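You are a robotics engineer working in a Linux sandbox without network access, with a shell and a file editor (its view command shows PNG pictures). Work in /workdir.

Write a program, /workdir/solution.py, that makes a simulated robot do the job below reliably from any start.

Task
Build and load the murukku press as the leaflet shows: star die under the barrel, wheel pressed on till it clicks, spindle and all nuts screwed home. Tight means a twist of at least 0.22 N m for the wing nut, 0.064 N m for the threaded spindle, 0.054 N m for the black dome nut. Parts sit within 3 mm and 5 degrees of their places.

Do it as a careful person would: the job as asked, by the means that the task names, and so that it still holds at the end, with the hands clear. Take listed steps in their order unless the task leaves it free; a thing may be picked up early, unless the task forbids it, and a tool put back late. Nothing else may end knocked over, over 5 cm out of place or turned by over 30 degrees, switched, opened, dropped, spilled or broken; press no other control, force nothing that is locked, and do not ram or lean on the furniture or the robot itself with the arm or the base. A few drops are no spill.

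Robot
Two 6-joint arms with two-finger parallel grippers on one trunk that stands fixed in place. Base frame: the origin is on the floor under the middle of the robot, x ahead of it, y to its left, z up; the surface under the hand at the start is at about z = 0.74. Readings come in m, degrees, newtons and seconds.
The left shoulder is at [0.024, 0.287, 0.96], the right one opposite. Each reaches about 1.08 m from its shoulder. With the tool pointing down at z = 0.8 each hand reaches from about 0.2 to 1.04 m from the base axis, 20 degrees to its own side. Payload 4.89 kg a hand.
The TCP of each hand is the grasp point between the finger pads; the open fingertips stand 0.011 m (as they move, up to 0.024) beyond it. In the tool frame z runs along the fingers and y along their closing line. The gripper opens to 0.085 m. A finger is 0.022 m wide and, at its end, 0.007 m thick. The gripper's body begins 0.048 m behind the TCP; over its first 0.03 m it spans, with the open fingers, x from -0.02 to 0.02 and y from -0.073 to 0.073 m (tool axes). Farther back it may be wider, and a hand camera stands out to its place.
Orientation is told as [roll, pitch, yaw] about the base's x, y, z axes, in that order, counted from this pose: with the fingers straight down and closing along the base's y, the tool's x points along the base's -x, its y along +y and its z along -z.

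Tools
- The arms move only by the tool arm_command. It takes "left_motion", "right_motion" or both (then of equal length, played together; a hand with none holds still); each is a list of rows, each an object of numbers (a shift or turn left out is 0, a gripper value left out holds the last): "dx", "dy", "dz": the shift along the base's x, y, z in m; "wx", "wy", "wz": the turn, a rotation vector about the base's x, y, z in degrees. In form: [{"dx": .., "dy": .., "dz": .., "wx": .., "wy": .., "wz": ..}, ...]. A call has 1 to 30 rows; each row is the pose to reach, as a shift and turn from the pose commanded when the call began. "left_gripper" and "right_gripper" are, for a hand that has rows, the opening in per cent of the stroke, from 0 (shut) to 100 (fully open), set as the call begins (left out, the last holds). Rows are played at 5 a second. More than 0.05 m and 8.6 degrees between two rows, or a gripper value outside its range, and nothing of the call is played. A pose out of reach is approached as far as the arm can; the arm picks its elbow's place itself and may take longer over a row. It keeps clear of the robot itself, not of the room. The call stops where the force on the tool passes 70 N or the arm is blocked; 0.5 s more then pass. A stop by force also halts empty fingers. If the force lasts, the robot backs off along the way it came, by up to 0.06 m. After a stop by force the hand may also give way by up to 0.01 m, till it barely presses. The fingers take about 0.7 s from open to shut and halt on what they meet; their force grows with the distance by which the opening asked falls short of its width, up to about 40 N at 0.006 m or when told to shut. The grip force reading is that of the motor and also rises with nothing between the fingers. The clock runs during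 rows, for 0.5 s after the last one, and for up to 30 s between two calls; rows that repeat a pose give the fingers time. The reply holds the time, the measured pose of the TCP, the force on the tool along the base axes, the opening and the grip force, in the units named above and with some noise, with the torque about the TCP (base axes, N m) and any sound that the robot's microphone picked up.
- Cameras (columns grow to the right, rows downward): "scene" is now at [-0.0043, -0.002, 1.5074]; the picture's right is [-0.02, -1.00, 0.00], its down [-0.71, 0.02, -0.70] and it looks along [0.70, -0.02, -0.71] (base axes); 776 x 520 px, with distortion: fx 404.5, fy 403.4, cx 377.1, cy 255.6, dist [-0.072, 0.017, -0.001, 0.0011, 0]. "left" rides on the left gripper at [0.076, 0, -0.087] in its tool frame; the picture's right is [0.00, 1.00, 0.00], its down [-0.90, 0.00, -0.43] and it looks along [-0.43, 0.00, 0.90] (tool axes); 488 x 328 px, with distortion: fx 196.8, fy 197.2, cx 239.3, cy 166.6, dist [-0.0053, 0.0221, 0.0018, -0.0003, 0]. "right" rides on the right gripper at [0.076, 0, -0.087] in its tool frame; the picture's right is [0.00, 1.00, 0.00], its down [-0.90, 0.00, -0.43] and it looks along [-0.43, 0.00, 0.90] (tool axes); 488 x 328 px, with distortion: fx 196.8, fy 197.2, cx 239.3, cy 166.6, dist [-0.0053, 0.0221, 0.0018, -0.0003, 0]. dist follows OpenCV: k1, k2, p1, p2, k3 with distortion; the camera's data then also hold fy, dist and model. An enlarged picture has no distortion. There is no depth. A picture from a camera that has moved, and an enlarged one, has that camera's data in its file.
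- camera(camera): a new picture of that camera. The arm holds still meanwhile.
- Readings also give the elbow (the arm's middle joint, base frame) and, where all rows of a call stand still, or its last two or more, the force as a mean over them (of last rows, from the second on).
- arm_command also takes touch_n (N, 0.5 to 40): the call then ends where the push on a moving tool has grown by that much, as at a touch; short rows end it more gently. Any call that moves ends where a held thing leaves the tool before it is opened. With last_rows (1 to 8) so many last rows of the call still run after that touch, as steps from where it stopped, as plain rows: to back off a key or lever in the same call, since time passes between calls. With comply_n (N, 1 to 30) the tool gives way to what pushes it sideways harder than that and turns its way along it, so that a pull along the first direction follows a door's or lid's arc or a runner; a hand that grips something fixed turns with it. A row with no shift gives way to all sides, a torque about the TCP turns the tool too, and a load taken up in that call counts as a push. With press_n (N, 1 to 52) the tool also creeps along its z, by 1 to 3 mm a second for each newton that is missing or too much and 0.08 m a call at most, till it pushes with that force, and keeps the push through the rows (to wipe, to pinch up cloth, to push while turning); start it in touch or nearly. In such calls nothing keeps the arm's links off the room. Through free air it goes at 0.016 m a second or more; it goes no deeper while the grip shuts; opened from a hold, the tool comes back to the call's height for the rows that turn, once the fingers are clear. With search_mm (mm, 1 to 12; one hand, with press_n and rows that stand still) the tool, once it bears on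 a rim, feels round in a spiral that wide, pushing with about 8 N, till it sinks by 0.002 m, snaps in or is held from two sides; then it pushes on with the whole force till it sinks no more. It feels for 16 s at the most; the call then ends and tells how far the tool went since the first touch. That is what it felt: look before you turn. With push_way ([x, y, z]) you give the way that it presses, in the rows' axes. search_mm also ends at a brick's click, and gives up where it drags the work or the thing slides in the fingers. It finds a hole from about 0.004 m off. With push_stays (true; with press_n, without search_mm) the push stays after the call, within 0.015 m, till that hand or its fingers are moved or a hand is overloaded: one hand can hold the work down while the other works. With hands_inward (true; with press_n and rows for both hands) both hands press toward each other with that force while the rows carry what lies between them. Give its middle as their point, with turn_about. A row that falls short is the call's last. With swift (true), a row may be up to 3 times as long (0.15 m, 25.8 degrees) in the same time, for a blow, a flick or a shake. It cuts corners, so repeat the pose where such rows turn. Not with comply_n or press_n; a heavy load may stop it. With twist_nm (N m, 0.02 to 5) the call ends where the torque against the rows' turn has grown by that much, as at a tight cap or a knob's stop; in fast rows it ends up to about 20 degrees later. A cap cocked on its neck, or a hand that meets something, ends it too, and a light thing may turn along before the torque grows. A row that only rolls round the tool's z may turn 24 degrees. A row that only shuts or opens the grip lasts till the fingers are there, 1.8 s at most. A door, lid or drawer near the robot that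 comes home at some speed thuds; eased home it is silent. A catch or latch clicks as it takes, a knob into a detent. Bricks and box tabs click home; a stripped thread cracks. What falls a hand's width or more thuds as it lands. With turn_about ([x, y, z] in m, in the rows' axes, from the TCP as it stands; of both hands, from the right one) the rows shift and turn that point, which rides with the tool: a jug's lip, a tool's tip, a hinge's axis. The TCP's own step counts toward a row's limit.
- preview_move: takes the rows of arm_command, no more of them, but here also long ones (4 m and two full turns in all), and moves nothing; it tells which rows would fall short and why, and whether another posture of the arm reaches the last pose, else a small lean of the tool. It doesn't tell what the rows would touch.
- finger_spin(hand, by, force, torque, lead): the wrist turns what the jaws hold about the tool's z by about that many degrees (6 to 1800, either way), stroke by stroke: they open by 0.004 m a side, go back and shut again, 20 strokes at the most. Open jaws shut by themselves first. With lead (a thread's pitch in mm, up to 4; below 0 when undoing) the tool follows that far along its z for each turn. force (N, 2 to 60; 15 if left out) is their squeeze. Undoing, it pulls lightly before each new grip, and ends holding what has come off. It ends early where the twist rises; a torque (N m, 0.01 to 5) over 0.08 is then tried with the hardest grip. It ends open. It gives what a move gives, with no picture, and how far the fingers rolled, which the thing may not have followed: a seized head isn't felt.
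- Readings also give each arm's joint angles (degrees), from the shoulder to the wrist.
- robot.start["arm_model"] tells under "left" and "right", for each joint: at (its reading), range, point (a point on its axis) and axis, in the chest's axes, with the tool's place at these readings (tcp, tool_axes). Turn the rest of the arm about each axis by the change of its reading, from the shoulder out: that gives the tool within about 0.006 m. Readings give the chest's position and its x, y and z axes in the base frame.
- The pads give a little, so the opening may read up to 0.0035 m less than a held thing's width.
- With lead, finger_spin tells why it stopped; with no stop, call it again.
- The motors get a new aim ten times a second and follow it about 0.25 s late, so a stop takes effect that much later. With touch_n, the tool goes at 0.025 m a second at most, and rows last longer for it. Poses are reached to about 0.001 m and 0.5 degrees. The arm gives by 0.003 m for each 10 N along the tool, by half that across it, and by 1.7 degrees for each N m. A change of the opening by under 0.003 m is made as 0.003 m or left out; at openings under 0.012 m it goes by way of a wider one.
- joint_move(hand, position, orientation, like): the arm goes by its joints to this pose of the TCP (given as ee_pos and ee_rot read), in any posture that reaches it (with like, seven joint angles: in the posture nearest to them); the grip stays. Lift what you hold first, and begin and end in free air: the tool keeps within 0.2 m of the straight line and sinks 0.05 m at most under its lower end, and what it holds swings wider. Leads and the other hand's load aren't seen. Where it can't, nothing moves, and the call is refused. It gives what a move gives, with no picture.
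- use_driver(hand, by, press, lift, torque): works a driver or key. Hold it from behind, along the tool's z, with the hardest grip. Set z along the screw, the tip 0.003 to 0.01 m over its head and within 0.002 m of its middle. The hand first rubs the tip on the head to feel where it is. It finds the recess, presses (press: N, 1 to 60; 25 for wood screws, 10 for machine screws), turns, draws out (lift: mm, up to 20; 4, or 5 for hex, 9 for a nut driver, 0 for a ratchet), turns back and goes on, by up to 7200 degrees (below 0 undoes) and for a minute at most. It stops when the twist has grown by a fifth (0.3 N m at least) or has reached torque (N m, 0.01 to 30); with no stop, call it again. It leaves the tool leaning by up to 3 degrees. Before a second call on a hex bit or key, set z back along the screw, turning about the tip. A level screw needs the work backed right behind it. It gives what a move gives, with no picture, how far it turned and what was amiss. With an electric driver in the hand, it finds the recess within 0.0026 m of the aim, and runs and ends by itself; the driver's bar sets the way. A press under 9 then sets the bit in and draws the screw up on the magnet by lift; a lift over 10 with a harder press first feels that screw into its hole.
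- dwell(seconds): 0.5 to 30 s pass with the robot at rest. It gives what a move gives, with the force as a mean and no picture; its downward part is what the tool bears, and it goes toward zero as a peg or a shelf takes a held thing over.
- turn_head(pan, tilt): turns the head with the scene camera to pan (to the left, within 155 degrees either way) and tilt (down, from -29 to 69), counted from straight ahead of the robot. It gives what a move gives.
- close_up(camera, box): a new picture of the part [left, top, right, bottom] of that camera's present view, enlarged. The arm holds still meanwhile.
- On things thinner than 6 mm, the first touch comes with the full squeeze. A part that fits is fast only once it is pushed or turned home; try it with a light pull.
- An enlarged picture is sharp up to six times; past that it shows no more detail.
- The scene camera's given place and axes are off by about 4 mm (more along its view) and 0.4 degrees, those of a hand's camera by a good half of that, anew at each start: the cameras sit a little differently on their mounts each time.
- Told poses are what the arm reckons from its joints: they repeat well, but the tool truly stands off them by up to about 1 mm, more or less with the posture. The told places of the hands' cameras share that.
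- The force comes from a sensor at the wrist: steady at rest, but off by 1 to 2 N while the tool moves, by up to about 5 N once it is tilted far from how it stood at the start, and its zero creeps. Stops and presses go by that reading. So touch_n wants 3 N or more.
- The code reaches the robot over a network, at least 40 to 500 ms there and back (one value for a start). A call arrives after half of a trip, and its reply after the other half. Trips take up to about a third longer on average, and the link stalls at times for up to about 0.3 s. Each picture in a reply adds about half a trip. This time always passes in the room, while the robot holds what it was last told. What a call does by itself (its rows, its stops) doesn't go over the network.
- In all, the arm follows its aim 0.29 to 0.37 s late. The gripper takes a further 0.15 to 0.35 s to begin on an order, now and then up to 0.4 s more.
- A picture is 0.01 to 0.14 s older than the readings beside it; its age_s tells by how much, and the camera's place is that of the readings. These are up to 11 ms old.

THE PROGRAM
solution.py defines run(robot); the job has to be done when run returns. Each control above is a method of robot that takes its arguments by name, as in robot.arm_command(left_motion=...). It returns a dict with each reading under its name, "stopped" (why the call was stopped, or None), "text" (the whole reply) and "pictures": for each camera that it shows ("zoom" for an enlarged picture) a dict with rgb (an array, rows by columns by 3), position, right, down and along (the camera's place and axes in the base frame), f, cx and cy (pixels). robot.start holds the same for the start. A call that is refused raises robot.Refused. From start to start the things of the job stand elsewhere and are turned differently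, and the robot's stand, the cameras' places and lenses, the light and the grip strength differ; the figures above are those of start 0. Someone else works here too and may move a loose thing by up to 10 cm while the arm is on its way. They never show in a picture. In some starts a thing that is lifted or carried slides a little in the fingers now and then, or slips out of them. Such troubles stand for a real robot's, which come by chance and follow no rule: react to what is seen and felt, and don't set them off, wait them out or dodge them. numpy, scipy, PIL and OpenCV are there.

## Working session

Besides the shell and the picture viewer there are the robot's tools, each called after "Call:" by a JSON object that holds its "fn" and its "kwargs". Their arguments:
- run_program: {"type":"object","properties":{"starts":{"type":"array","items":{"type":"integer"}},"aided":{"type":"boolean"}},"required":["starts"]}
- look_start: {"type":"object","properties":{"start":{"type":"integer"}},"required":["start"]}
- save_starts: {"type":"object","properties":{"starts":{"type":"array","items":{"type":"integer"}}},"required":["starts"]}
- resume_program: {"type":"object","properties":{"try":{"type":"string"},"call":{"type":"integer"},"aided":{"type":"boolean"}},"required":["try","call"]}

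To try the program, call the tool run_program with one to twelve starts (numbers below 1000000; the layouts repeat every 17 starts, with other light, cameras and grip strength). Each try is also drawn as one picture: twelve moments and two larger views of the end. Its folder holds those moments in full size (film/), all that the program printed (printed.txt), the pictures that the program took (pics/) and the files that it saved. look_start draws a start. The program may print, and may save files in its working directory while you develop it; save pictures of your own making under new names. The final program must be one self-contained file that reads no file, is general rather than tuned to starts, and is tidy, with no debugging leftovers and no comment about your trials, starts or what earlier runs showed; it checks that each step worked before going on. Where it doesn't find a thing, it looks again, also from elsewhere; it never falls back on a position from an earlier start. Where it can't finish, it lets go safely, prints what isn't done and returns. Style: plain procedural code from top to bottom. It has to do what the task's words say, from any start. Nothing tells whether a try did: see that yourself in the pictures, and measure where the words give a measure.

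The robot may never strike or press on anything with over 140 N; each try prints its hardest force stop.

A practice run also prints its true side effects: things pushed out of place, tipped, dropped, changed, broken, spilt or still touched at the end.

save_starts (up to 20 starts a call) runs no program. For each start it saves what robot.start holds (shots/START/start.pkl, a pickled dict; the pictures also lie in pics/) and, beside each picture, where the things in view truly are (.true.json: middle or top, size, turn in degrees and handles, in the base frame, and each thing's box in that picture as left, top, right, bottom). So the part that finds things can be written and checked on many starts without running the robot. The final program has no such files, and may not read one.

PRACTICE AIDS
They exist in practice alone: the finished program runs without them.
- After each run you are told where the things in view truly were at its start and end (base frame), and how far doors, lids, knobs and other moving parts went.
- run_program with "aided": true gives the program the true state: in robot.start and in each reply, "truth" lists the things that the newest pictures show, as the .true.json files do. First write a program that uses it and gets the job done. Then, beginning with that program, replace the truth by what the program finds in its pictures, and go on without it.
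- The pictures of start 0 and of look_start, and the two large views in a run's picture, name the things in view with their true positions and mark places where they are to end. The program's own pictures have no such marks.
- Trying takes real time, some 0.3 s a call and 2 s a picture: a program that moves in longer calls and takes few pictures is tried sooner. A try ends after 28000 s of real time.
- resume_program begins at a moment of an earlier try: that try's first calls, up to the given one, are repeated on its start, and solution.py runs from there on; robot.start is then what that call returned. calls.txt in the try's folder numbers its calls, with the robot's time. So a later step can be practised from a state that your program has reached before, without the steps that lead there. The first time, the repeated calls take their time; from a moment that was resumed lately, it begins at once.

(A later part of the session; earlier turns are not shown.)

```bash
cd /workdir && cat src/f_move.py src/g_look.py
```

```text
# ---------------------------------------------------------------- moving

class Trouble(Exception):
    """Something didn't go as it should."""


class DeadEnd(Trouble):
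    """Trouble that another try won't mend."""


PARKED = {"left": shift(0.42, 0.55, 1.12) @ DOWN, "right": shift(0.42, -0.55, 1.12) @ DOWN}
ROW_KEYS = ("dx", "dy", "dz", "wx", "wy", "wz")
AMPLE, ARM_GIVE, LEEWAY = 20 * MM, 0.3 * MM, 12


def tool_of(cell, hand):
    T = shift(*cell.now[hand + "_ee_pos"])
    T[:3, :3] = Rotation.from_euler("xyz", cell.now[hand + "_ee_rot"], degrees=True).as_matrix()
    return T @ DOWN


def width_of(cell, hand):
    return cell.now[hand + "_width"]


def play(cell, hand, poses, width=None, **options):
    """One call of the arm through these poses; gives the reason for a stop, if there was one."""
    start = cell.aim[hand]
    rows = (np.r_[pose[:3, 3] - start[:3, 3], turn_between(start, pose)] for pose in poses)
    options[hand + "_motion"] = [dict(zip(ROW_KEYS, map(float, row))) for row in rows]
    if width is not None:
        options[hand + "_gripper"] = float(np.interp(width / MM, (0, 20.8, 43.2, 85.3), (0, 25, 50, 100)))
    try:
        cell.now = cell.robot.arm_command(**options)
    except cell.robot.Refused as refusal:
        cell.aim[hand] = tool_of(cell, hand)
        raise Trouble(f"a move was refused ({refusal})")
    cell.heard += str(cell.now.get("heard") or "")
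    if cell.held and "left the tool" in cell.now["text"]:
        cell.held.lost = True
    tool = tool_of(cell, hand)
    short = "out of reach" in cell.now["text"] and np.linalg.norm(tool[:3, 3] - poses[-1][:3, 3]) > 2 * MM
    if cell.now["stopped"] or short or "search_mm" in options:
        cell.aim[hand] = tool
    elif "press_n" in options:
        cell.aim[hand] = moved_to(poses[-1], (*poses[-1][:2, 3], tool[2, 3] - ARM_GIVE * options["press_n"]))
    else:
        cell.aim[hand] = poses[-1]
    return cell.now["stopped"]


def follow(cell, hand, poses, width=None, **options):
    for first in range(0, len(poses), 30):
        stop = play(cell, hand, poses[first:first + 30], None if first else width, **options)
        if stop:
            return stop
    return None


def part_way(A, B, share):
    return shift(*share * (B[:3, 3] - A[:3, 3])) @ turned_about(A, A[:3, 3], share * turn_between(A, B))


def straight(A, B, step, degrees=6):
    """Poses along the straight way from A to B."""
    count = int(max(np.linalg.norm(B[:3, 3] - A[:3, 3]) / step, np.linalg.norm(turn_between(A, B)) / degrees)) + 1
    return [part_way(A, B, share) for share in np.arange(1, count + 1) / count]


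def slide(cell, hand, *goals, step=12 * MM, **options):
    """Moves straight to each of the goals in turn."""
    corners = [cell.aim[hand], *goals]
    return follow(cell, hand, [pose for A, B in zip(corners, goals) for pose in straight(A, B, step) + [B]], **options)


def set_width(cell, hand, width):
    play(cell, hand, [cell.aim[hand]], width)


def obstacles(cell, without=()):
    clouds = [apply(thing.pose, KINDS[thing.name].cloud) for thing in cell.things if not any(
        thing is other for other in without)]
    return cKDTree(np.concatenate([cell.fixed] + clouds), balanced_tree=False, compact_nodes=False)


def clearance(cell, tree, hand, tool, width, load=np.zeros((0, 3))):
    """The room to spare round the arm, its gripper and the points of its load; below 0 it won't do."""
    q = joints_for(hand, tool, LEEWAY)
    if q is None:
        return -1.0
    frames = arm_frames(hand, q)
    elbow, wrist, centre = (T[:3, 3] for T in frames[1:4])
    side = frames[0][:3, 1] * (1 if hand == "right" else -1)
    knee = wrist + WRIST_SIDE * side
    links = [(elbow, wrist), (wrist - 0.02 * side, knee), (knee + 0.2 * (knee - centre), centre),
             (centre - 0.02 * tool[:3, 2], centre + 0.07 * tool[:3, 2])]
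    groups = [(apply(tool, np.concatenate([apply(frame, FINGER_POINTS) for frame in finger_frames(width)])), 1.6 * MM),
              (apply(tool, BODY_POINTS), 9 * MM), (apply(tool, load), 1.6 * MM),
              (np.concatenate([between(a, b, 0.03) for a, b in links]), 60 * MM)]
    room = min(np.min(points[:, 2] - ground(cell, points, margin), initial=1) - margin for points, margin in groups)
    for points, margin in groups:
        if room > 0 and len(points):
            room = min(room, tree.query(points, distance_upper_bound=margin + min(room, AMPLE))[0].min() - margin)
    return min(room, AMPLE)


def leg(hand, A, B):
    """Poses close together from A to B, turning as the joints would, and straight if the arm's reach allows."""
    start, end = joints_for(hand, A, LEEWAY), joints_for(hand, B, LEEWAY)
    count = int(max(np.linalg.norm(B[:3, 3] - A[:3, 3]) / (10 * MM), np.abs(end - start).sum() / 3.4)) + 1
    shares = np.arange(1, count + 1) / count
    swung = [arm_frames(hand, start + share * (end - start))[-1] for share in shares]
    direct = [moved_to(T, A[:3, 3] + share * (B[:3, 3] - A[:3, 3])) for T, share in zip(swung, shares)]
    return direct if all(joints_for(hand, T) is not None for T in direct[::3]) else swung


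def raised(hand, tool, height, front=None):
    """The tool at this height, drawn back to the front line if one is given, and as far as its reach needs."""
    home = unit((sided(hand, shift(*SHOULDER))[:3, 3] - tool[:3, 3]) * (1, 1, 0))
    x, y, _ = tool[:3, 3]
    poses = (moved_to(tool, (min(x, front or x), y, height) + back * home) for back in np.arange(0, 0.2, 0.02))
    return next((pose for pose in poses if joints_for(hand, pose) is not None), tool)


def rows_along(start, legs, pace=1.0):
    """Thins the poses of the legs out to rows, with a pause at each corner."""
    rows = [start]
    for poses in legs:
        for pose, after in zip(poses, poses[1:]):
            if (np.linalg.norm(after[:3, 3] - rows[-1][:3, 3]) > 40 * MM * pace
                    or np.linalg.norm(turn_between(rows[-1], after)) > 7 * pace):
                rows.append(pose)
        rows += [poses[-1]] * 2
    return rows[1:]


def travel(cell, hand, goal, width=None):
    """Takes the hand, with what it holds, to the goal by the shortest way that keeps clear of everything."""
    other = HANDS[hand == "left"]
    if goal is not PARKED[hand] and np.linalg.norm(tool_of(cell, other)[:3, 3] - PARKED[other][:3, 3]) > 0.02:
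        travel(cell, other, PARKED[other])
    start, held = tool_of(cell, hand), cell.held if cell.held and cell.held.hand == hand else None
    if joints_for(hand, start, LEEWAY) is None or joints_for(hand, goal, LEEWAY) is None:
        raise Trouble("a pose is out of reach")
    tree = obstacles(cell, [held.thing] if held else [])
    load = apply(inverse(held.grasp), KINDS[held.thing.name].sparse) if held else np.zeros((0, 3))
    opening = max(width_of(cell, hand), width or 0)
    ends = min(clearance(cell, tree, hand, pose, opening, load) for pose in (start, goal))
    routes = [[start, goal]]
    for rise in (0, 0.03, 0.07, 0.12, 0.18):
        height, front = max(start[2, 3], goal[2, 3]) + rise, cell.base[0, 3] - 0.16
        up, over = (raised(hand, pose, height) for pose in (start, goal))
        before = [raised(hand, pose, height, front) for pose in (start, goal)]
        routes += [[start, up, over, goal], [start, up, *before, over, goal]]
    best = (np.inf, None)
    for route in routes:
        corners = [B for A, B in zip([None] + route, route) if A is None or not np.allclose(A, B, atol=1e-5)]
        cost = sum(np.linalg.norm(B[:3, 3] - A[:3, 3]) + 0.02 for A, B in zip(corners, corners[1:]))
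        legs = [leg(hand, A, B) for A, B in zip(corners, corners[1:])] if cost < best[0] else []
        for pose in itertools.chain(*legs):
            room = clearance(cell, tree, hand, pose, opening, load)
            cost += np.inf if room < min(ends - MM, 0) else 0.1 * (1 - max(room, 0) / AMPLE) ** 2
            if cost >= best[0]:
                break
        best = min(best, (cost, legs), key=lambda pair: pair[0])
    if best[1] is None:
        raise Trouble("there is no clear way for the arm")
    pace = 0.5 if held and KINDS[held.thing.name].give else 1
    stop = follow(cell, hand, rows_along(start, best[1], pace), width) if best[1] else None
    if stop:
        raise Trouble(f"the arm was stopped on its way ({stop})")
    cell.aim[hand] = part_way(cell.aim[hand], tool_of(cell, hand), 0.5)


# ---------------------------------------------------------------- looking

HAND_PICTURE = {"f": 197.0, "centre": np.array([239.3, 166.6]), "rgb": np.zeros((328, 488, 0))}


def box_round(view, points):
    """The part of the view, in its proportions, that shows these points."""
    size = np.array(view["rgb"].shape[1::-1]) - 1
    pixels = np.clip(project(view, points), 0, size)
    half = size / 2 * np.clip(np.max(np.ptp(pixels, axis=0) / size), 1 / 6, 1)
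    middle = np.clip((pixels.min(0) + pixels.max(0)) / 2, half, size - half)
    return [int(round(value)) for value in (*(middle - half), *(middle + half))]


def gripper_blocks(tool, width):
    return [(FINGER, tool @ frame) for frame in finger_frames(width)]


def photo(cell, hand, points, without=None):
    """An enlarged picture of the points from the hand's camera."""
    tool = tool_of(cell, hand)
    frame = box_round(HAND_PICTURE | {"eye": tool @ CAMERA @ cell.lens[hand]}, points)
    picture = cell.robot.close_up(camera=hand, box=frame)["pictures"]["zoom"]
    return make_view(picture, cell.lens[hand], gripper_blocks(tool, width_of(cell, hand))) | {"hand": hand}


def around(point, size):
    return point + size * unit(grid(1, 1, 1, 1))


def calibrate(cell, hand):
    """Finds roughly how the camera sits on its mount, from where it sees the open finger pads."""
    if width_of(cell, hand) < STROKE - MM:
        set_width(cell, hand, STROKE)
    tool = tool_of(cell, hand)
    views = [photo(cell, hand, around(apply(tool, MM * np.array([5, side * 46, -8])), 27 * MM)) | {"blocks": []}
             for side in SIDES]
    guesses = [tool @ shift(z=z * MM) for z in range(-6, 7, 2)]
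    seen, _, share = locate(views, PAD_EDGES, guesses, grid(7, 6, 1, 0.5), 0.4 * MM, 5, (2, 2, 3, 0.2, 0.2, 0.2),
                            CAMERA)
    if share < 0.6:
        raise Trouble(f"the {hand} camera doesn't show its fingers")
    cell.lens[hand] = inverse(views[0]["eye"]) @ tool @ inverse(seen) @ views[0]["eye"]
    return [(view | {"eye": view["eye"] @ cell.lens[hand]}, PAD_EDGES, tool) for view in views]


def adjust(cell, pads, views):
    """Fits the base's pose and both cameras' mounts together to the pictures of the pads and of the base."""
    def corrected(view, x):
        return view | {"eye": view["eye"] @ nudge(x[6:12] if view["hand"] == "left" else x[12:])}

    def scenes(x):
        return [(corrected(view, x), *rest) for view, *rest in pads + [(view, BASE, cell.base @ nudge(x)) for view in views]]

    x, _ = refine(scenes, (4, 4, 4, 0.1, 0.1, 0.5) + (2, 2, 2, 0.4, 0.4, 0.4) * 2, (8, 6, 4, 3, 3, 2, 2, 2))
    cell.base = cell.base @ nudge(x)
    cell.lens = {"left": cell.lens["left"] @ nudge(x[6:12]), "right": cell.lens["right"] @ nudge(x[12:])}
    note_fixtures(cell)
    return [corrected(view, x) for view in views]


def scene_view(cell, points=None):
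    picture = cell.robot.camera(camera="scene")["pictures"]["scene"]
    if points is not None:
        picture = cell.robot.close_up(camera="scene", box=box_round(make_view(picture), points))["pictures"]["zoom"]
    return make_view(picture)


def find_base(cell, mat_height):
    """The green base and the leaflet's stand, as the head sees them."""
    view = scene_view(cell, [(x, y, mat_height) for x in (0.5, 1.1) for y in (-0.55, 0.55)])
    _, _, stats, middles = cv2.connectedComponentsWithStats(colour_mask(view, "green").astype(np.uint8))
    for patch in np.argsort(-stats[1:, 4])[:4] + 1:
        point = at_height(view, middles[patch], mat_height + 20 * MM) - 20 * MM * Z
        guesses = [shift(*point) @ turn(Z, yaw) for yaw in range(-45, 46, 5)]
        base, _, share = locate([view], BASE, guesses, grid(30, 30, 0, 2), 2 * MM, 3, (5, 5, 1, 0.1, 0.1, 4))
        if share > 0.45:
            cell.base = base
            view = scene_view(cell, apply(base, [(0.1, -0.5, 0), (0.1, 0.6, 0), (0.45, 0.6, 0.3)]))
            guesses = [base @ shift(0.2, y, -0.009) @ turn(Z, yaw) @ turn(Y, 32)
                       for y in (-0.25, 0, 0.25) for yaw in range(-30, 31, 5)]
            cell.leaflet = locate([view], LEAFLET, guesses, grid(100, 140, 0, 5), 5 * MM, 6, (10, 10, 0.1, 0.1, 3, 5))[0]
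            return True
    return False


def note_fixtures(cell):
    cell.fixed = np.r_[apply(cell.base, surface(BASE + HOLDERS, 2 * MM)), apply(cell.leaflet, surface(LEAFLET_ROOM, 7 * MM))]


def take_bearings(cell):
    for pan in (None, 0, 25, -25):
        if pan is not None:
            cell.now = cell.robot.turn_head(pan=pan, tilt=45)
        if find_base(cell, TABLE_HEIGHT + BOARD_THICKNESS):
            return note_fixtures(cell)
    raise Trouble("the base of the press isn't to be seen")


def survey(cell, back=0.135, height=0.33, stations=(0.42, 0.14)):
    """Both hands fly over the board; gives their pictures."""
    views = []
    for hand, side in zip(HANDS, SIDES):
        for y in side * np.array(stations):
            spot = apply(cell.base, (-back, y, height))
            poses = (moved_to(turn(Y, -lean) @ DOWN, spot) for lean in range(4, 50, 4))
            travel(cell, hand, next(pose for pose in poses if joints_for(hand, pose) is not None), STROKE)
            for ends in ((-0.28, -0.04), (-0.1, 0.2)):
                views.append(photo(cell, hand, apply(cell.base, [(x, y + dy, 0) for x in ends for dy in (-0.2, 0.2)])))
    return views


def viewpoints(cell, hand, points, without, yaw):
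    """Two poses from which the hand's camera sees the points well, and from different sides."""
    middle, tree, blocks = points.mean(0), obstacles(cell), scenery(cell, without)
    choices = []
    for slant, side in [(8, 180)] + list(itertools.product((22, 38), (180, 140, 220, 100, 260, 50, 310))):
        way = (turn(Z, side) @ turn(Y, slant))[:3, 2]
        shown = np.mean(in_sight(blocks, points, middle + 0.3 * way))
        for distance, lean in itertools.product((0.23, 0.28, 0.34, 0.42), (-10, 0, 10, 20, 30)):
            tool = turn(Y, -lean) @ turn(Z, yaw) @ DOWN
            tool = moved_to(tool, middle + distance * way - (tool @ CAMERA)[:3, 3])
            u, v = project(HAND_PICTURE | {"eye": tool @ CAMERA}, middle)
            if (80 < u < 400 and 55 < v < 190 and joints_for(hand, tool) is not None
                    and clearance(cell, tree, hand, tool, STROKE) > 12 * MM):
                choices.append((shown - 1.5 * distance - 0.001 * abs(side - 180), way, tool))
                break
    pairs = [(a[0] + b[0] + 0.02 * min(angle(a[1], b[1]), 32), a[2], b[2]) for a, b in itertools.combinations(choices, 2)]
    if not pairs:
        raise Trouble("there is no place to look from")
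    here = tool_of(cell, hand)[:3, 3]
    return sorted(max(pairs, key=lambda pair: pair[0])[1:], key=lambda tool: np.linalg.norm(tool[:3, 3] - here))


def nearer_hand(cell, point):
    """The hand on the point's side; near the middle, the one that is at work."""
    busy = [hand for hand in HANDS if np.linalg.norm(tool_of(cell, hand)[:3, 3] - PARKED[hand][:3, 3]) > 0.02]
    return busy[0] if busy and abs(point[1]) < 0.08 else HANDS[int(point[1] < 0)]


def two_views(cell, points, size, without=None, hand=None, yaw=0):
    middle = points.mean(0)
    hand, views = hand or nearer_hand(cell, middle), []
    for tool in viewpoints(cell, hand, points, without, yaw):
        travel(cell, hand, tool, STROKE)
        view = photo(cell, hand, around(middle, size))
        views.append(view | {"blocks": view["blocks"] + scenery(cell, without)})
    return views


def views_of(cell, thing, margin=14 * MM):
    part = KINDS[thing.name]
    points = apply(thing.pose, part.sparse[::len(part.sparse) // 40])
    return prepared(two_views(cell, points, 1.15 * part.radius + margin, thing), part, middle_of(thing))


def read_slots(views, die):
    """Notes whether a steel die has slots rather than holes, and lays its y axis along them."""
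    span = MM * np.arange(-16, 16.1, 0.25)
    floor = apply(die.pose, np.dstack([*np.meshgrid(span, span), np.full((len(span),) * 2, 3 * MM)]))
    view = max(views, key=lambda view: unit(view["eye"][:3, 3] - die.pose[:3, 3]) @ die.pose[:3, 2])
    gy, gx = np.gradient(sample(view["tone"], project(view, floor)).mean(2))
    inside = np.hypot(*np.meshgrid(span, span)) < 16 * MM
    grain = np.sum((gx + 1j * gy)[inside] ** 2) / np.sum((gx ** 2 + gy ** 2)[inside])
    die.slotted = abs(grain) > 0.5
    die.pose = die.pose @ turn(Z, np.degrees(np.angle(grain)) / 2)


def read_tab(views, pan):
    """The pan is nearly square: its black tab tells which way round it lies."""
    shape = KINDS[pan.name].shape
    poses = [locate(views, shape, [pan.pose @ turn(Z, yaw)], grid(3, 3, 2, 1), MM, 1, (2, 2, 1, 1, 1, 2))[0]
             for yaw in (0, 90, 180, 270)]
    pan.pose = max(poses, key=lambda pose: agreement(views, shape[1:2], pose)[0])


def read_ends(views, thing, expected):
    """Tells which way up a die or the barrel is (the barrel's foot is chamfered outside and its mouth inside);
    the way that is expected counts for a little."""
    part = KINDS[thing.name]
    ways = [locate(views, part.shape, [pose], grid(3, 3, 3, 0.5), 0.5 * MM, 1, (2, 2, 2, 1, 1, 1))
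            for pose in (thing.pose, flipped(part, thing.pose))]
    thing.pose = max(ways, key=lambda fit: fit[1] + 20 * fit[0][:3, 2] @ expected)[0]


def possible(cell, views, thing, pose):
    """Whether the part could be at this pose: in no other's place, sunk in nothing, well in sight and of its colour."""
    part, points = KINDS[thing.name], apply(pose, KINDS[thing.name].sparse) + 4.5 * MM * Z
    twins = [middle_of(other) for other in cell.things if other.name == thing.name and other is not thing]
    free = in_sight(the_press(cell), points, points + 0.1 * MM) & (points[:, 2] > ground(cell, points))
    shown = max(np.mean(in_sight(view["blocks"], points, view["eye"][:3, 3]) & in_picture(view, points)) for view in views)
    return (all(np.linalg.norm(twin - apply(pose, part.middle)) > 5 * MM for twin in twins) and free.mean() > 0.83
            and shown > 0.45 and (pose[2, 2] > 0 or thing.name != "catch pan") and colour_share(views, part, pose) > 0.3 * part.fill)


def fit_tumbled(cell, views, thing):
    """The best fit of a part that may lie any way round and on anything: (pose, score, share), or None."""
    part, clean = KINDS[thing.name], [unexplained(view) for view in views]
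    grain = max(part.radius / MM / 15, 1.5)
    rough = [pose for rise in (-14 * MM, 14 * MM) for pose in fits(
        clean, part.shape, tumbled_poses(cell, part, middle_of(thing) + rise * Z), grid(30, 30, 14, grain), grain * MM, 4)]
    turns = np.array([turned_about(np.eye(4), part.middle, axis / MM) for axis in grid(14, 14, 7 * bool(part.spin), 7)])
    fine = [locate(clean, part.shape, pose @ turns, grain * grid(3, 3, 4, 0.5), grain * MM / 2.5, 2)
            for pose in rough + [flipped(part, pose) for pose in rough]]
    for pose, _, _ in sorted(fine, key=lambda fit: -fit[1]):
        if possible(cell, views, thing, pose):
            return locate(views, part.shape, pose @ turns, grid(2, 2, 2, 0.5), 0.6 * MM, 3)
    return None


def inspect(cell, thing, fallen=False):
    """Measures a loose part from close by; False if it isn't where it was thought to be."""
    part, views = KINDS[thing.name], views_of(cell, thing, (14 + 16 * fallen) * MM)
    guesses, expected = resting_poses(cell, part, middle_of(thing), 6) + [thing.pose], thing.pose[:3, 2] * thing.placed
    pose, _, share = locate(views, part.shape, guesses, grid(10, 10, 2, 1), MM, 8, (3, 3, 0.7, 2, 2, 5))
    share *= possible(cell, views, thing, pose)
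    if fallen or share < part.clear + 0.1:
        other = fit_tumbled(cell, views, thing)
        pose, _, share = other if other and other[2] > max(share + 0.04, part.clear + 0.08) else (pose, None, share)
    if share < part.clear:
        return False
    thing.pose = flipped(part, pose) if part.either_way and pose[:3, 2] @ (Z - 0.3 * X) < 0 else pose
    if thing.name == "catch pan":
        read_tab(views, thing)
    if thing.name == "barrel" or part.shape is DIE:
        read_ends(views, thing, expected)
    level = settled(cell, part, thing.pose)
    thing.level = level is not None
    if thing.level:
        pose = locate(views, part.shape, [level], grid(4, 4, 1, 0.5), 0.6 * MM, 1, (2, 2, 0.5, 0.01, 0.01, 2))[0]
        thing.pose = moved_to(pose, (*pose[:2, 3], (level[2, 3] + pose[2, 3]) / 2))
    if thing.name == "steel die":
        read_slots(views, thing)
    return True


def search_board(cell, name, **flight):
    spot_parts(cell, survey(cell, **flight))


def search_press(cell, name):
    """Looks for a part that has fallen on the press: it is where its colour shows from all sides."""
    part = KINDS[name]
    points, votes = apply(cell.base @ shift(z=0.09), grid(88, 176, 88, 4)), 0
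    alike = [(KINDS[thing.name].shape, thing.pose) for thing in cell.things if KINDS[thing.name].colour == part.colour]
    alike += [(STUDS, cell.base)] * (part.colour == "steel") + [(LEAFLET, cell.leaflet)]
    for hand in HANDS:
        for view in two_views(cell, apply(cell.base, MM * circle(60, DECK_TOP + 5, 12)), 0.15, hand=hand):
            known = cv2.dilate(covered(view, alike + view["blocks"][:2]), disc(view, points.mean(0), 5 * MM))
            mask = cv2.GaussianBlur(np.float32(colour_mask(view, part.colour) > known), (0, 0),
                                    0.4 * part.radius / pixel_size(view, points.mean(0)))
            votes += np.sqrt(sample(np.pad(mask, 1), project(view, points.reshape(45, -1, 3)) + 1)).ravel()
    votes *= np.minimum(obstacles(cell).query(points)[0], points[:, 2] - cell.base[2, 3]) < part.radius + 4 * MM
    for _ in range(3):
        point = points[np.argmax(votes)]
        votes[np.linalg.norm(points - point, axis=1) < part.radius + 10 * MM] = 0
        thing = loose(name, shift(*point - part.middle))
        L('press', rel(shift(*point)))
        if inspect(cell, thing, fallen=True):
            return cell.things.insert(0, thing)


def find(cell, name):
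    """A loose part of this kind, freshly measured. One that isn't in its place is searched for."""
    searches = [(search_board, {}), (search_press, {}),
                (search_board, {"back": 0.04, "height": 0.31, "stations": (0.5, 0.27, 0.04)}),
                (search_board, {"back": 0.24, "height": 0.3, "stations": (0.33, 0.05)})]
    cell.mistaken = []
    for _ in range(25):
        while missing(cell, name) and searches:
            search, flight = searches.pop(0)
            search(cell, name, **flight)
        thing = next((thing for thing in cell.things if thing.name == name and not thing.fitted), None)
        if thing is None:
            break
        before = middle_of(thing)
        if not inspect(cell, thing):
            forget(cell, thing)
            cell.mistaken.append((name, before))
        elif np.linalg.norm(middle_of(thing) - before) < 14 * MM:
            return thing
    raise DeadEnd(f"the {name} isn't to be found")


def measure_base(cell, views, offsets, grain):
    """Corrects the base's pose; the leaflet's, which shares its error, goes with it."""
    base, _, share = locate(views, BASE, [cell.base], offsets, grain, 1, (4, 4, 4, 0.1, 0.1, 1))
    if share < 0.36:
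        raise Trouble("the base of the press doesn't show clearly")
    cell.base, cell.leaflet = base, shift(*(base - cell.base)[:3, 3]) @ cell.leaflet
    note_fixtures(cell)


def get_ready(cell):
    """Measures the cameras, the base and all the parts that can be seen."""
    pads = []
    for hand in HANDS:
        pads += calibrate(cell, hand)
        follow(cell, hand, rows_along(tool_of(cell, hand), [leg(hand, tool_of(cell, hand), PARKED[hand])]))
    take_bearings(cell)
    wide, close = survey(cell), []
    measure_base(cell, wide, grid(54, 42, 9, 1.5), 1.3 * MM)
    for hand, yaw in (("right", 0), ("right", -110), ("left", 0), ("left", 110)):
        views = two_views(cell, apply(cell.base, MM * circle(40, DECK_TOP + 5, 12)), 0.1, hand=hand, yaw=yaw)
        close += [view | {"blocks": view["blocks"][:2]} for view in views]
    measure_base(cell, close, grid(6, 6, 7, 1), MM)
    spot_parts(cell, adjust(cell, pads, wide + close)[:len(wide)])
```

```bash
cd /workdir && cat src/h_handle.py
```

```text
# ---------------------------------------------------------------- planning grasps

ANY_TILT, SMALL_TILT = range(0, 181, 5), range(0, 31, 5)
BACK_OFF, SHORT_BACK_OFF, RELEASE_GAP = 45 * MM, 22 * MM, 7 * MM


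def seat(pose, yaws=ALL_ROUND, entry=0, drop=0, slack=1.5, tilts=SMALL_TILT, grips=None, way_in=None, thread=None,
         back_off=BACK_OFF):
    """A place for a part. It comes by the points of way_in, is guided over the last entry mm and is let go
    drop mm above the place, or up to slack mm higher; tilts are the allowed angles between the fingers and its axis."""
    return SimpleNamespace(pose=pose, yaws=yaws, entry=entry * MM, drop=drop * MM, slack=slack * MM, tilts=tilts,
                           grips=grips, thread=thread, back_off=back_off,
                           way_in=MM * np.array(way_in or [(0, 0, entry + 35), (0, 0, entry + 7)]))


def grasps(part, place):
    """(cost, tool pose on the part, width, bite), cheapest first."""
    found = []
    for (rank, (point, width, bite, sides)), tilt in itertools.product(enumerate(part.grips[:place.grips]), place.tilts):
        for way, aside, side in itertools.product(SIDES[:1 + (tilt > 0)], (0, 4, -4)[:1 + 2 * (tilt > 0)], sides):
            grasp = shift(*MM * np.array(point)) @ turn(Z, side) @ turn(Y, way * tilt) @ DOWN
            found.append((tilt / 25 + 0.5 * rank + abs(aside) / 20,
                          grasp @ shift(aside * MM, 0, bite * MM - fingertip(width * MM)), width * MM, bite * MM))
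    return sorted(found, key=lambda choice: choice[0])


def pinch(points):
    """Where pads that end at z = 0 and close along y meet these points: the lowest and highest y, and how far
    from square they bear; None if that won't hold."""
    outside = np.hypot(np.maximum(np.abs(points[:, 0]) - 5.5 * MM, 0), np.maximum(points[:, 2] + 5.5 * MM, 0)) - 5.5 * MM
    near, wider = points[outside < -1.5 * MM], points[outside < 1.5 * MM]
    if not len(near) or not 6 * MM < np.ptp(near[:, 1]) < 65 * MM:
        return None
    low, high = near[:, 1].min(), near[:, 1].max()
    one, other = (near[np.abs(near[:, 1] - side) < 0.4 * MM][:, ::2] for side in (low, high))
    skew = np.linalg.norm(np.max([one.min(0) - other.max(0), other.min(0) - one.max(0), (0, 0)], 0)) / (high - low)
    slope = max(low - wider[:, 1].min(), wider[:, 1].max() - high) / (3 * MM)
    return (low, high, skew + slope) if skew + slope < 0.3 else None


def rough_grasps(part, pose):
    """Grasps across the part just as it lies, which do for moving it to a better place."""
    points, found = apply(pose, part.cloud), []
    for yaw, lean, cant in itertools.product(range(0, 360, 10), (0, 20, -20, 40, -40), (0, 15, -15, 30, -30)):
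        frame = shift(*apply(pose, part.middle)) @ turn(Z, yaw) @ turn(X, cant) @ turn(Y, lean) @ DOWN
        local = apply(inverse(frame), points)
        for aside, bite in itertools.product(MM * np.array([0, 5, -5, 10, -10]), MM * np.array([6, 3, 0])):
            if contact := pinch(local - (aside, 0, bite)):
                low, high, skew = contact
                grasp = inverse(pose) @ frame @ shift(aside, (low + high) / 2, bite - fingertip(high - low))
                found.append((6 * skew + (abs(lean) + abs(cant)) / 60 + (abs(aside) - bite) / (10 * MM), grasp, high - low, 0))
    return sorted(found, key=lambda choice: choice[0])


def awkwardness(cell, tree, hand, stations):
    """How ill the arm suits these (tool, width) pairs; infinite if one of them won't do."""
    joints = [joints_for(hand, tool) for tool, _ in stations]
    if any(q is None for q in joints):
        return np.inf
    room = AMPLE
    for tool, width in stations:
        room = min(room, clearance(cell, tree, hand, tool, width))
        if room < 0:
            return np.inf
    return (0.6 * max(1 - room / (5 * MM), 0) + max(1 - min(q[2] for q in joints) / 25, 0)
            + max(joints[0][4] - 138, 0) / 8 + 0.3 * (joints[0][5] / 170) ** 4 + 0.5 * (angle(stations[0][0][:3, 2], -Z) / 45) ** 2)


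def taking(cell, tree, hand, thing, tool, width, opening):
    """The awkwardness of reaching for a part and lifting it."""
    back = BACK_OFF if thing.lift else SHORT_BACK_OFF
    stations = [(tool, width)] + [(tool @ shift(z=-share * back), opening) for share in (0, 0.3, 0.6, 1)]
    return awkwardness(cell, tree, hand, stations + [(shift(z=thing.lift) @ tool, width)])


def leaving(cell, tree, hand, place, tool, width):
    """The awkwardness of bringing a part to its seat, turning it there if it screws, and drawing back."""
    last = shift(z=place.drop - (place.thread.length if place.thread else 0)) @ tool
    stations = [(last, width)] + [(shift(*step) @ tool, width) for step in place.way_in]
    stations += [(last @ shift(z=-back), width + RELEASE_GAP) for back in np.linspace(0, place.back_off, 3)]
    stations += [(turned_about(shift(*place.way_in[-1]) @ tool, place.pose[:3, 3], place.pose[:3, 2], degrees), width)
                 for degrees in (-65, 65) if place.thread]
    return awkwardness(cell, tree, hand, stations)


def open_goals(cell, thing, seats, without=()):
    """The (seat, pose) pairs to which no loose part bars the way."""
    clouds = [apply(other.pose, KINDS[other.name].cloud) for other in cell.things
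              if not other.fitted and not any(other is spared for spared in (thing, *without))]
    tree = cKDTree(np.concatenate(clouds + [np.zeros((1, 3))]))
    goals = [(place, place.pose @ turn(Z, yaw)) for place in seats for yaw in place.yaws]
    return [(place, goal) for place, goal in goals if all(
        tree.query(apply(goal, KINDS[thing.name].sparse) + step, distance_upper_bound=5 * MM)[0].min() > 4 * MM
        for step in [*between(place.way_in[0], place.way_in[-1] * (1, 1, 0) + place.way_in[0] * Z, 15 * MM),
                     place.way_in[-1]])]


def failures(cell, tool):
    """How often a grasp much like this one has gone wrong."""
    return sum(np.linalg.norm(tool[:3, 3] - other[:3, 3]) < 15 * MM and np.abs(np.diag(tool.T @ other)[:3]).min() > 0.9
               for other in cell.failed)


def plan_move(cell, thing, seats, without=(), rough=False):
    """The best hand, grasp and seat for taking the part straight to one of the seats, or None."""
    part, tree, goals = KINDS[thing.name], obstacles(cell, [thing, *without]), open_goals(cell, thing, seats, without)
    own, known, best = cKDTree(part.cloud), {}, SimpleNamespace(cost=np.inf)

    def passes(grasp, opening):
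        points = np.concatenate([apply(frame, FINGER_POINTS) for frame in finger_frames(opening)] + [BODY_POINTS])
        return all(own.query(apply(grasp @ shift(z=-back * MM), points), distance_upper_bound=2 * MM)[0].min() > 1.6 * MM
                   for back in (0, 12, 24))

    if not goals:
        return None
    for cost, grasp, width, bite in rough_grasps(part, thing.pose) if rough else grasps(part, seats[0]):
        tool = thing.pose @ grasp
        if cost >= best.cost:
            break
        ends = [(place, goal) for place, goal in goals if goal[2] @ grasp[:, 2] < -0.4] if tool[2, 2] < -0.4 else []
        for hand, gap in itertools.product(HANDS if ends else (), (14 * MM, RELEASE_GAP)):
            so_far = cost + 0.4 * (gap == RELEASE_GAP) + 2 * failures(cell, tool)
            so_far += taking(cell, tree, hand, thing, tool, width, width + gap) if so_far < best.cost else 0
            for place, goal in ends if so_far < best.cost and passes(grasp, width + RELEASE_GAP) else ():
                key = (hand, id(place), width, tuple(np.round(goal @ grasp, 4).flat))
                if key not in known:
                    known[key] = leaving(cell, tree, hand, place, goal @ grasp, width)
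                total = so_far + known[key]
                total += 0.1 * np.linalg.norm(turn_between(tool, goal @ grasp)) / 180 if total < best.cost else 0
                if total < best.cost:
                    best = SimpleNamespace(cost=total, thing=thing, hand=hand, grasp=grasp, width=width, bite=bite,
                                           opening=width + gap, place=place, goal=goal, aloft=False, lost=False, way_out=[])
    return best if best.cost < np.inf else None


# ---------------------------------------------------------------- picking and placing

def view_of_part(cell, hand, thing, size):
    part = KINDS[thing.name]
    view = photo(cell, hand, around(middle_of(thing), part.radius + size))
    return view | {"blocks": view["blocks"] + scenery(cell, thing)}


def mean_squeeze(cell, hand):
    L('squeeze', [cell.robot.dwell(seconds=0.5)[hand + "_grasp_force"] for _ in range(3)])
    return np.mean([cell.robot.dwell(seconds=0.5)[hand + "_grasp_force"] for _ in range(6)])


def pick(cell, plan):
    """Goes to the part, makes sure that it is still there, grips it and lifts it."""
    thing, hand, part = plan.thing, plan.hand, KINDS[plan.thing.name]
    cell.failed.append(thing.pose @ plan.grasp)
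    travel(cell, hand, thing.pose @ plan.grasp @ shift(z=-BACK_OFF), plan.opening)
    views = prepared([view_of_part(cell, hand, thing, 10 * MM)], part, middle_of(thing))
    pose, _, share = locate(views, part.shape, [thing.pose], grid(4, 4, 0, 0.5), 0.5 * MM, 1, (1.5, 1.5, 0.1, 0.1, 0.1, 1))
    if share < part.clear - 0.1:
        raise Trouble(f"the {thing.name} isn't where it was")
    thing.pose = pose
    tool = pose @ plan.grasp
    slide(cell, hand, tool @ shift(z=-0.7 * BACK_OFF), tool, step=5 * MM, touch_n=5)
    if np.linalg.norm(tool_of(cell, hand)[:3, 3] - tool[:3, 3]) > 2 * MM:
        slide(cell, hand, tool, step=3 * MM, touch_n=5)
    if np.linalg.norm(tool_of(cell, hand)[:3, 3] - tool[:3, 3]) > 2.5 * MM:
        slide(cell, hand, tool @ shift(z=-BACK_OFF))
        raise Trouble(f"the fingers met something on their way to the {thing.name}")
    if plan.bite < 0:
        slide(cell, hand, tool @ shift(z=7.5 * MM), step=0.7 * MM, touch_n=3)
    off = inverse(tool) @ tool_of(cell, hand)
    plan.grasp = plan.grasp @ shift(off[0, 3], 0, off[2, 3]) @ turn(Y, turn_between(np.eye(4), off)[1])
    set_width(cell, hand, plan.width - part.give if part.give else 0)
    cell.held = plan
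    check_grip(cell)
    if part.give and mean_squeeze(cell, hand) < 1:
        raise Trouble(f"the grip on the {thing.name} is too slack")
    thing.pose = held_pose(cell)
    plan.looks = view_of_part(cell, hand, thing, 18 * MM), thing.pose
    plan.aloft = True
    slide(cell, hand, shift(z=thing.lift) @ tool, step=8 * MM)
    check_grip(cell)
    cell.failed.pop()


def held_pose(cell):
    return tool_of(cell, cell.held.hand) @ inverse(cell.held.grasp)


def holds_something(cell):
    hand = cell.held.hand
    return not cell.held.lost and width_of(cell, hand) > 1.5 * MM and cell.now[hand + "_grasp_force"] > 0.35


def check_grip(cell):
    plan = cell.held
    surplus = width_of(cell, plan.hand) - plan.width + KINDS[plan.thing.name].give
    if not holds_something(cell) or not -5 * MM < surplus < 3 * MM:
        raise Trouble(f"the fingers don't hold the {plan.thing.name}")


def has_slid(cell, view):
    """Whether the held part has moved in the hand's picture since it was gripped."""
    before, pose = cell.held.looks
    point, reach = pose[:3, 3], 15
    scale = max(0.3 * MM / pixel_size(before, point), 1)
    part, fingers = (cv2.dilate(covered(before, blocks), disc(before, point, 2.5 * MM))
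                     for blocks in ([(KINDS[cell.held.thing.name].shape, pose)], before["blocks"][:2]))
    zoom = view["f"] / before["f"]
    tone = cv2.warpAffine(view["tone"], np.c_[zoom * np.eye(2), view["centre"] - zoom * before["centre"]],
                          part.shape[::-1], flags=cv2.WARP_INVERSE_MAP | cv2.INTER_LINEAR, borderMode=cv2.BORDER_REPLICATE)
    old, new = edge_field(before, scale), edge_field(before | {"tone": tone}, scale)
    old *= cv2.resize(np.float32(part > fingers), old.shape[1::-1])[..., None]
    match = cv2.matchTemplate(np.pad(new, ((reach, reach), (reach, reach), (0, 0))), old, cv2.TM_CCORR)
    moved = np.linalg.norm(np.array(np.unravel_index(match.argmax(), match.shape)) - reach)
    L(f'slid {moved * scale * pixel_size(before, point) / MM:.1f} {match.max() / np.sum(old * old):.2f} {match[reach, reach] / np.sum(old * old):.2f}')
    return moved * scale * pixel_size(before, point) > MM and match.max() > 1.15 * match[reach, reach]


def sight(cell):
    """One picture shows whether the part has slid in the fingers, and how far the press is off its noted place."""
    plan = cell.held
    plan.thing.pose = held_pose(cell)
    view = view_of_part(cell, plan.hand, plan.thing, 18 * MM)
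    if has_slid(cell, view):
        raise Trouble(f"the {plan.thing.name} has slid in the fingers")
    view["blocks"].append((KINDS[plan.thing.name].shape, plan.thing.pose))
    x, _ = refine(lambda x: [(view | {"eye": shift(*-x * MM) @ view["eye"]}, *item) for item in the_press(cell)],
                  (1, 1, 0.4), (8, 6, 4, 3, 2))
    L('base off',x)
    return x * MM


def height_over(cell, goal):
    """How high the held part is above this pose."""
    return held_pose(cell)[2, 3] - goal[2, 3]


def sink(cell, goal, depth, force):
    """Lowers the held part straight down to depth above the goal; whether it got there."""
    hand, enough = cell.held.hand, max(depth, 0) + cell.held.place.slack
    if height_over(cell, goal) > enough:
        slide(cell, hand, shift(z=depth - height_over(cell, goal)) @ cell.aim[hand], step=4 * MM, touch_n=force)
        check_grip(cell)
    return height_over(cell, goal) <= enough


def feel_way_in(cell, goal, depth):
    """The held part has landed on a rim. The hand feels round for the hole; the spindle, which would swing
    in the fingers, is lifted and tried again close by."""
    hand = cell.held.hand
    if cell.held.thing.name != "spindle":
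        play(cell, hand, [cell.aim[hand]] * 3, press_n=8, search_mm=5, push_way=[0, 0, -1])
        return sink(cell, goal, depth, 10)
    landed = cell.aim[hand]
    across = turn(Z, heading(landed[:3, 1]))[:3, :3]
    for spot in ((0, 2.2), (0, -2.2), (2, 0), (-2, 0), (0, 4.4), (0, -4.4), (2, 3), (2, -3), (-2, -3), (-2, 3)):
        aside = MM * across @ (*spot, 0)
        slide(cell, hand, shift(z=4 * MM) @ cell.aim[hand], shift(*aside + 3 * MM * Z) @ landed)
        if sink(cell, goal, depth, 4):
            slide(cell, hand, shift(*-aside) @ cell.aim[hand], step=MM)
            return True
    return False


def lower(cell, goal):
    """Lowers the held part into its place."""
    hand, place = cell.held.hand, cell.held.place
    end = place.drop or -place.slack
    inside = max(place.entry - 5 * MM - place.slack, end)
    slide(cell, hand, shift(z=inside) @ goal @ cell.held.grasp, step=3 * MM, touch_n=4)
    check_grip(cell)
    for depth, force in ((inside, 4), (end, 8)):
        if not (sink(cell, goal, depth, force) or place.entry and feel_way_in(cell, goal, depth)):
            raise Trouble(f"the {cell.held.thing.name} doesn't go in")


def let_go(cell):
    plan = cell.held
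    set_width(cell, plan.hand, max(plan.width, width_of(cell, plan.hand)) + RELEASE_GAP)
    cell.held = None
    slide(cell, plan.hand, cell.aim[plan.hand] @ shift(z=-plan.place.back_off))


def bring(cell):
    """Carries the held part to just before its place, and gives the place as the hand's camera sees it."""
    plan = cell.held
    travel(cell, plan.hand, shift(*plan.place.way_in[0]) @ plan.goal @ plan.grasp)
    check_grip(cell)
    goal = shift(*sight(cell)) @ plan.goal
    way_in = [shift(*step) @ goal @ plan.grasp for step in plan.place.way_in]
    plan.way_out = way_in[::-1]
    if slide(cell, plan.hand, *way_in, step=8 * MM, touch_n=12):
        raise Trouble(f"the {plan.thing.name} was stopped on its way in")
    return goal


def note_place(plan):
    """Notes that the part is where the plan takes it."""
    plan.thing.pose, plan.thing.placed = plan.goal, True
    plan.thing.lift = max(LIFT, plan.place.entry + 15 * MM)


def put(cell):
    lower(cell, bring(cell))
    note_place(cell.held)
    let_go(cell)


def set_down(cell):
    """Lowers the held part onto a clear place till it touches."""
    plan = cell.held
    travel(cell, plan.hand, shift(*plan.place.way_in[0]) @ plan.goal @ plan.grasp)
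    for _ in range(3):
        if height_over(cell, plan.goal) > 1.5 * MM:
            slide(cell, plan.hand, shift(z=-1.5 * MM) @ plan.goal @ plan.grasp, step=4 * MM, touch_n=4)
    note_place(plan)
    let_go(cell)


def seated(cell, thing):
    """Whether the part is seen to be where it was put. An empty barrel has the dough's outline, but shows brass;
    a die that rests on the rim of its ring leans but little."""
    part, wanted, views = KINDS[thing.name], thing.pose, views_of(cell, thing)
    pose, _, share = locate(views, part.shape, [wanted], grid(4, 4, 4, 0.7), 0.7 * MM, 1, (2, 2, 2, 3, 3, 3))
    off = apply(pose, part.middle) - middle_of(thing)
    L('seated?', thing.name, f'share {share:.2f} colour {colour_share(views, part, pose):.2f} brass {colour_share(views, part, pose, "brass"):.2f}', off/MM, f'{angle(pose[:3, 2], Z):.1f}')
    if share < 0.48 or thing.name == "dough" and colour_share(views, part, pose, "brass") > 0.6:
        return False
    thing.pose = pose
    if thing.name == "steel die":
        read_slots(views, thing)
        if thing.slotted and abs(wrap(heading(thing.pose[:3, 0]) - heading(wanted[:3, 0]), 180)) > 4.5:
            return False
    return (np.linalg.norm(off[:2]) < 3.2 * MM and off[2] < 2.5 * MM
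            and angle(pose[:3, 2], Z) < (2.2 if part.shape is DIE else 4.5))
```

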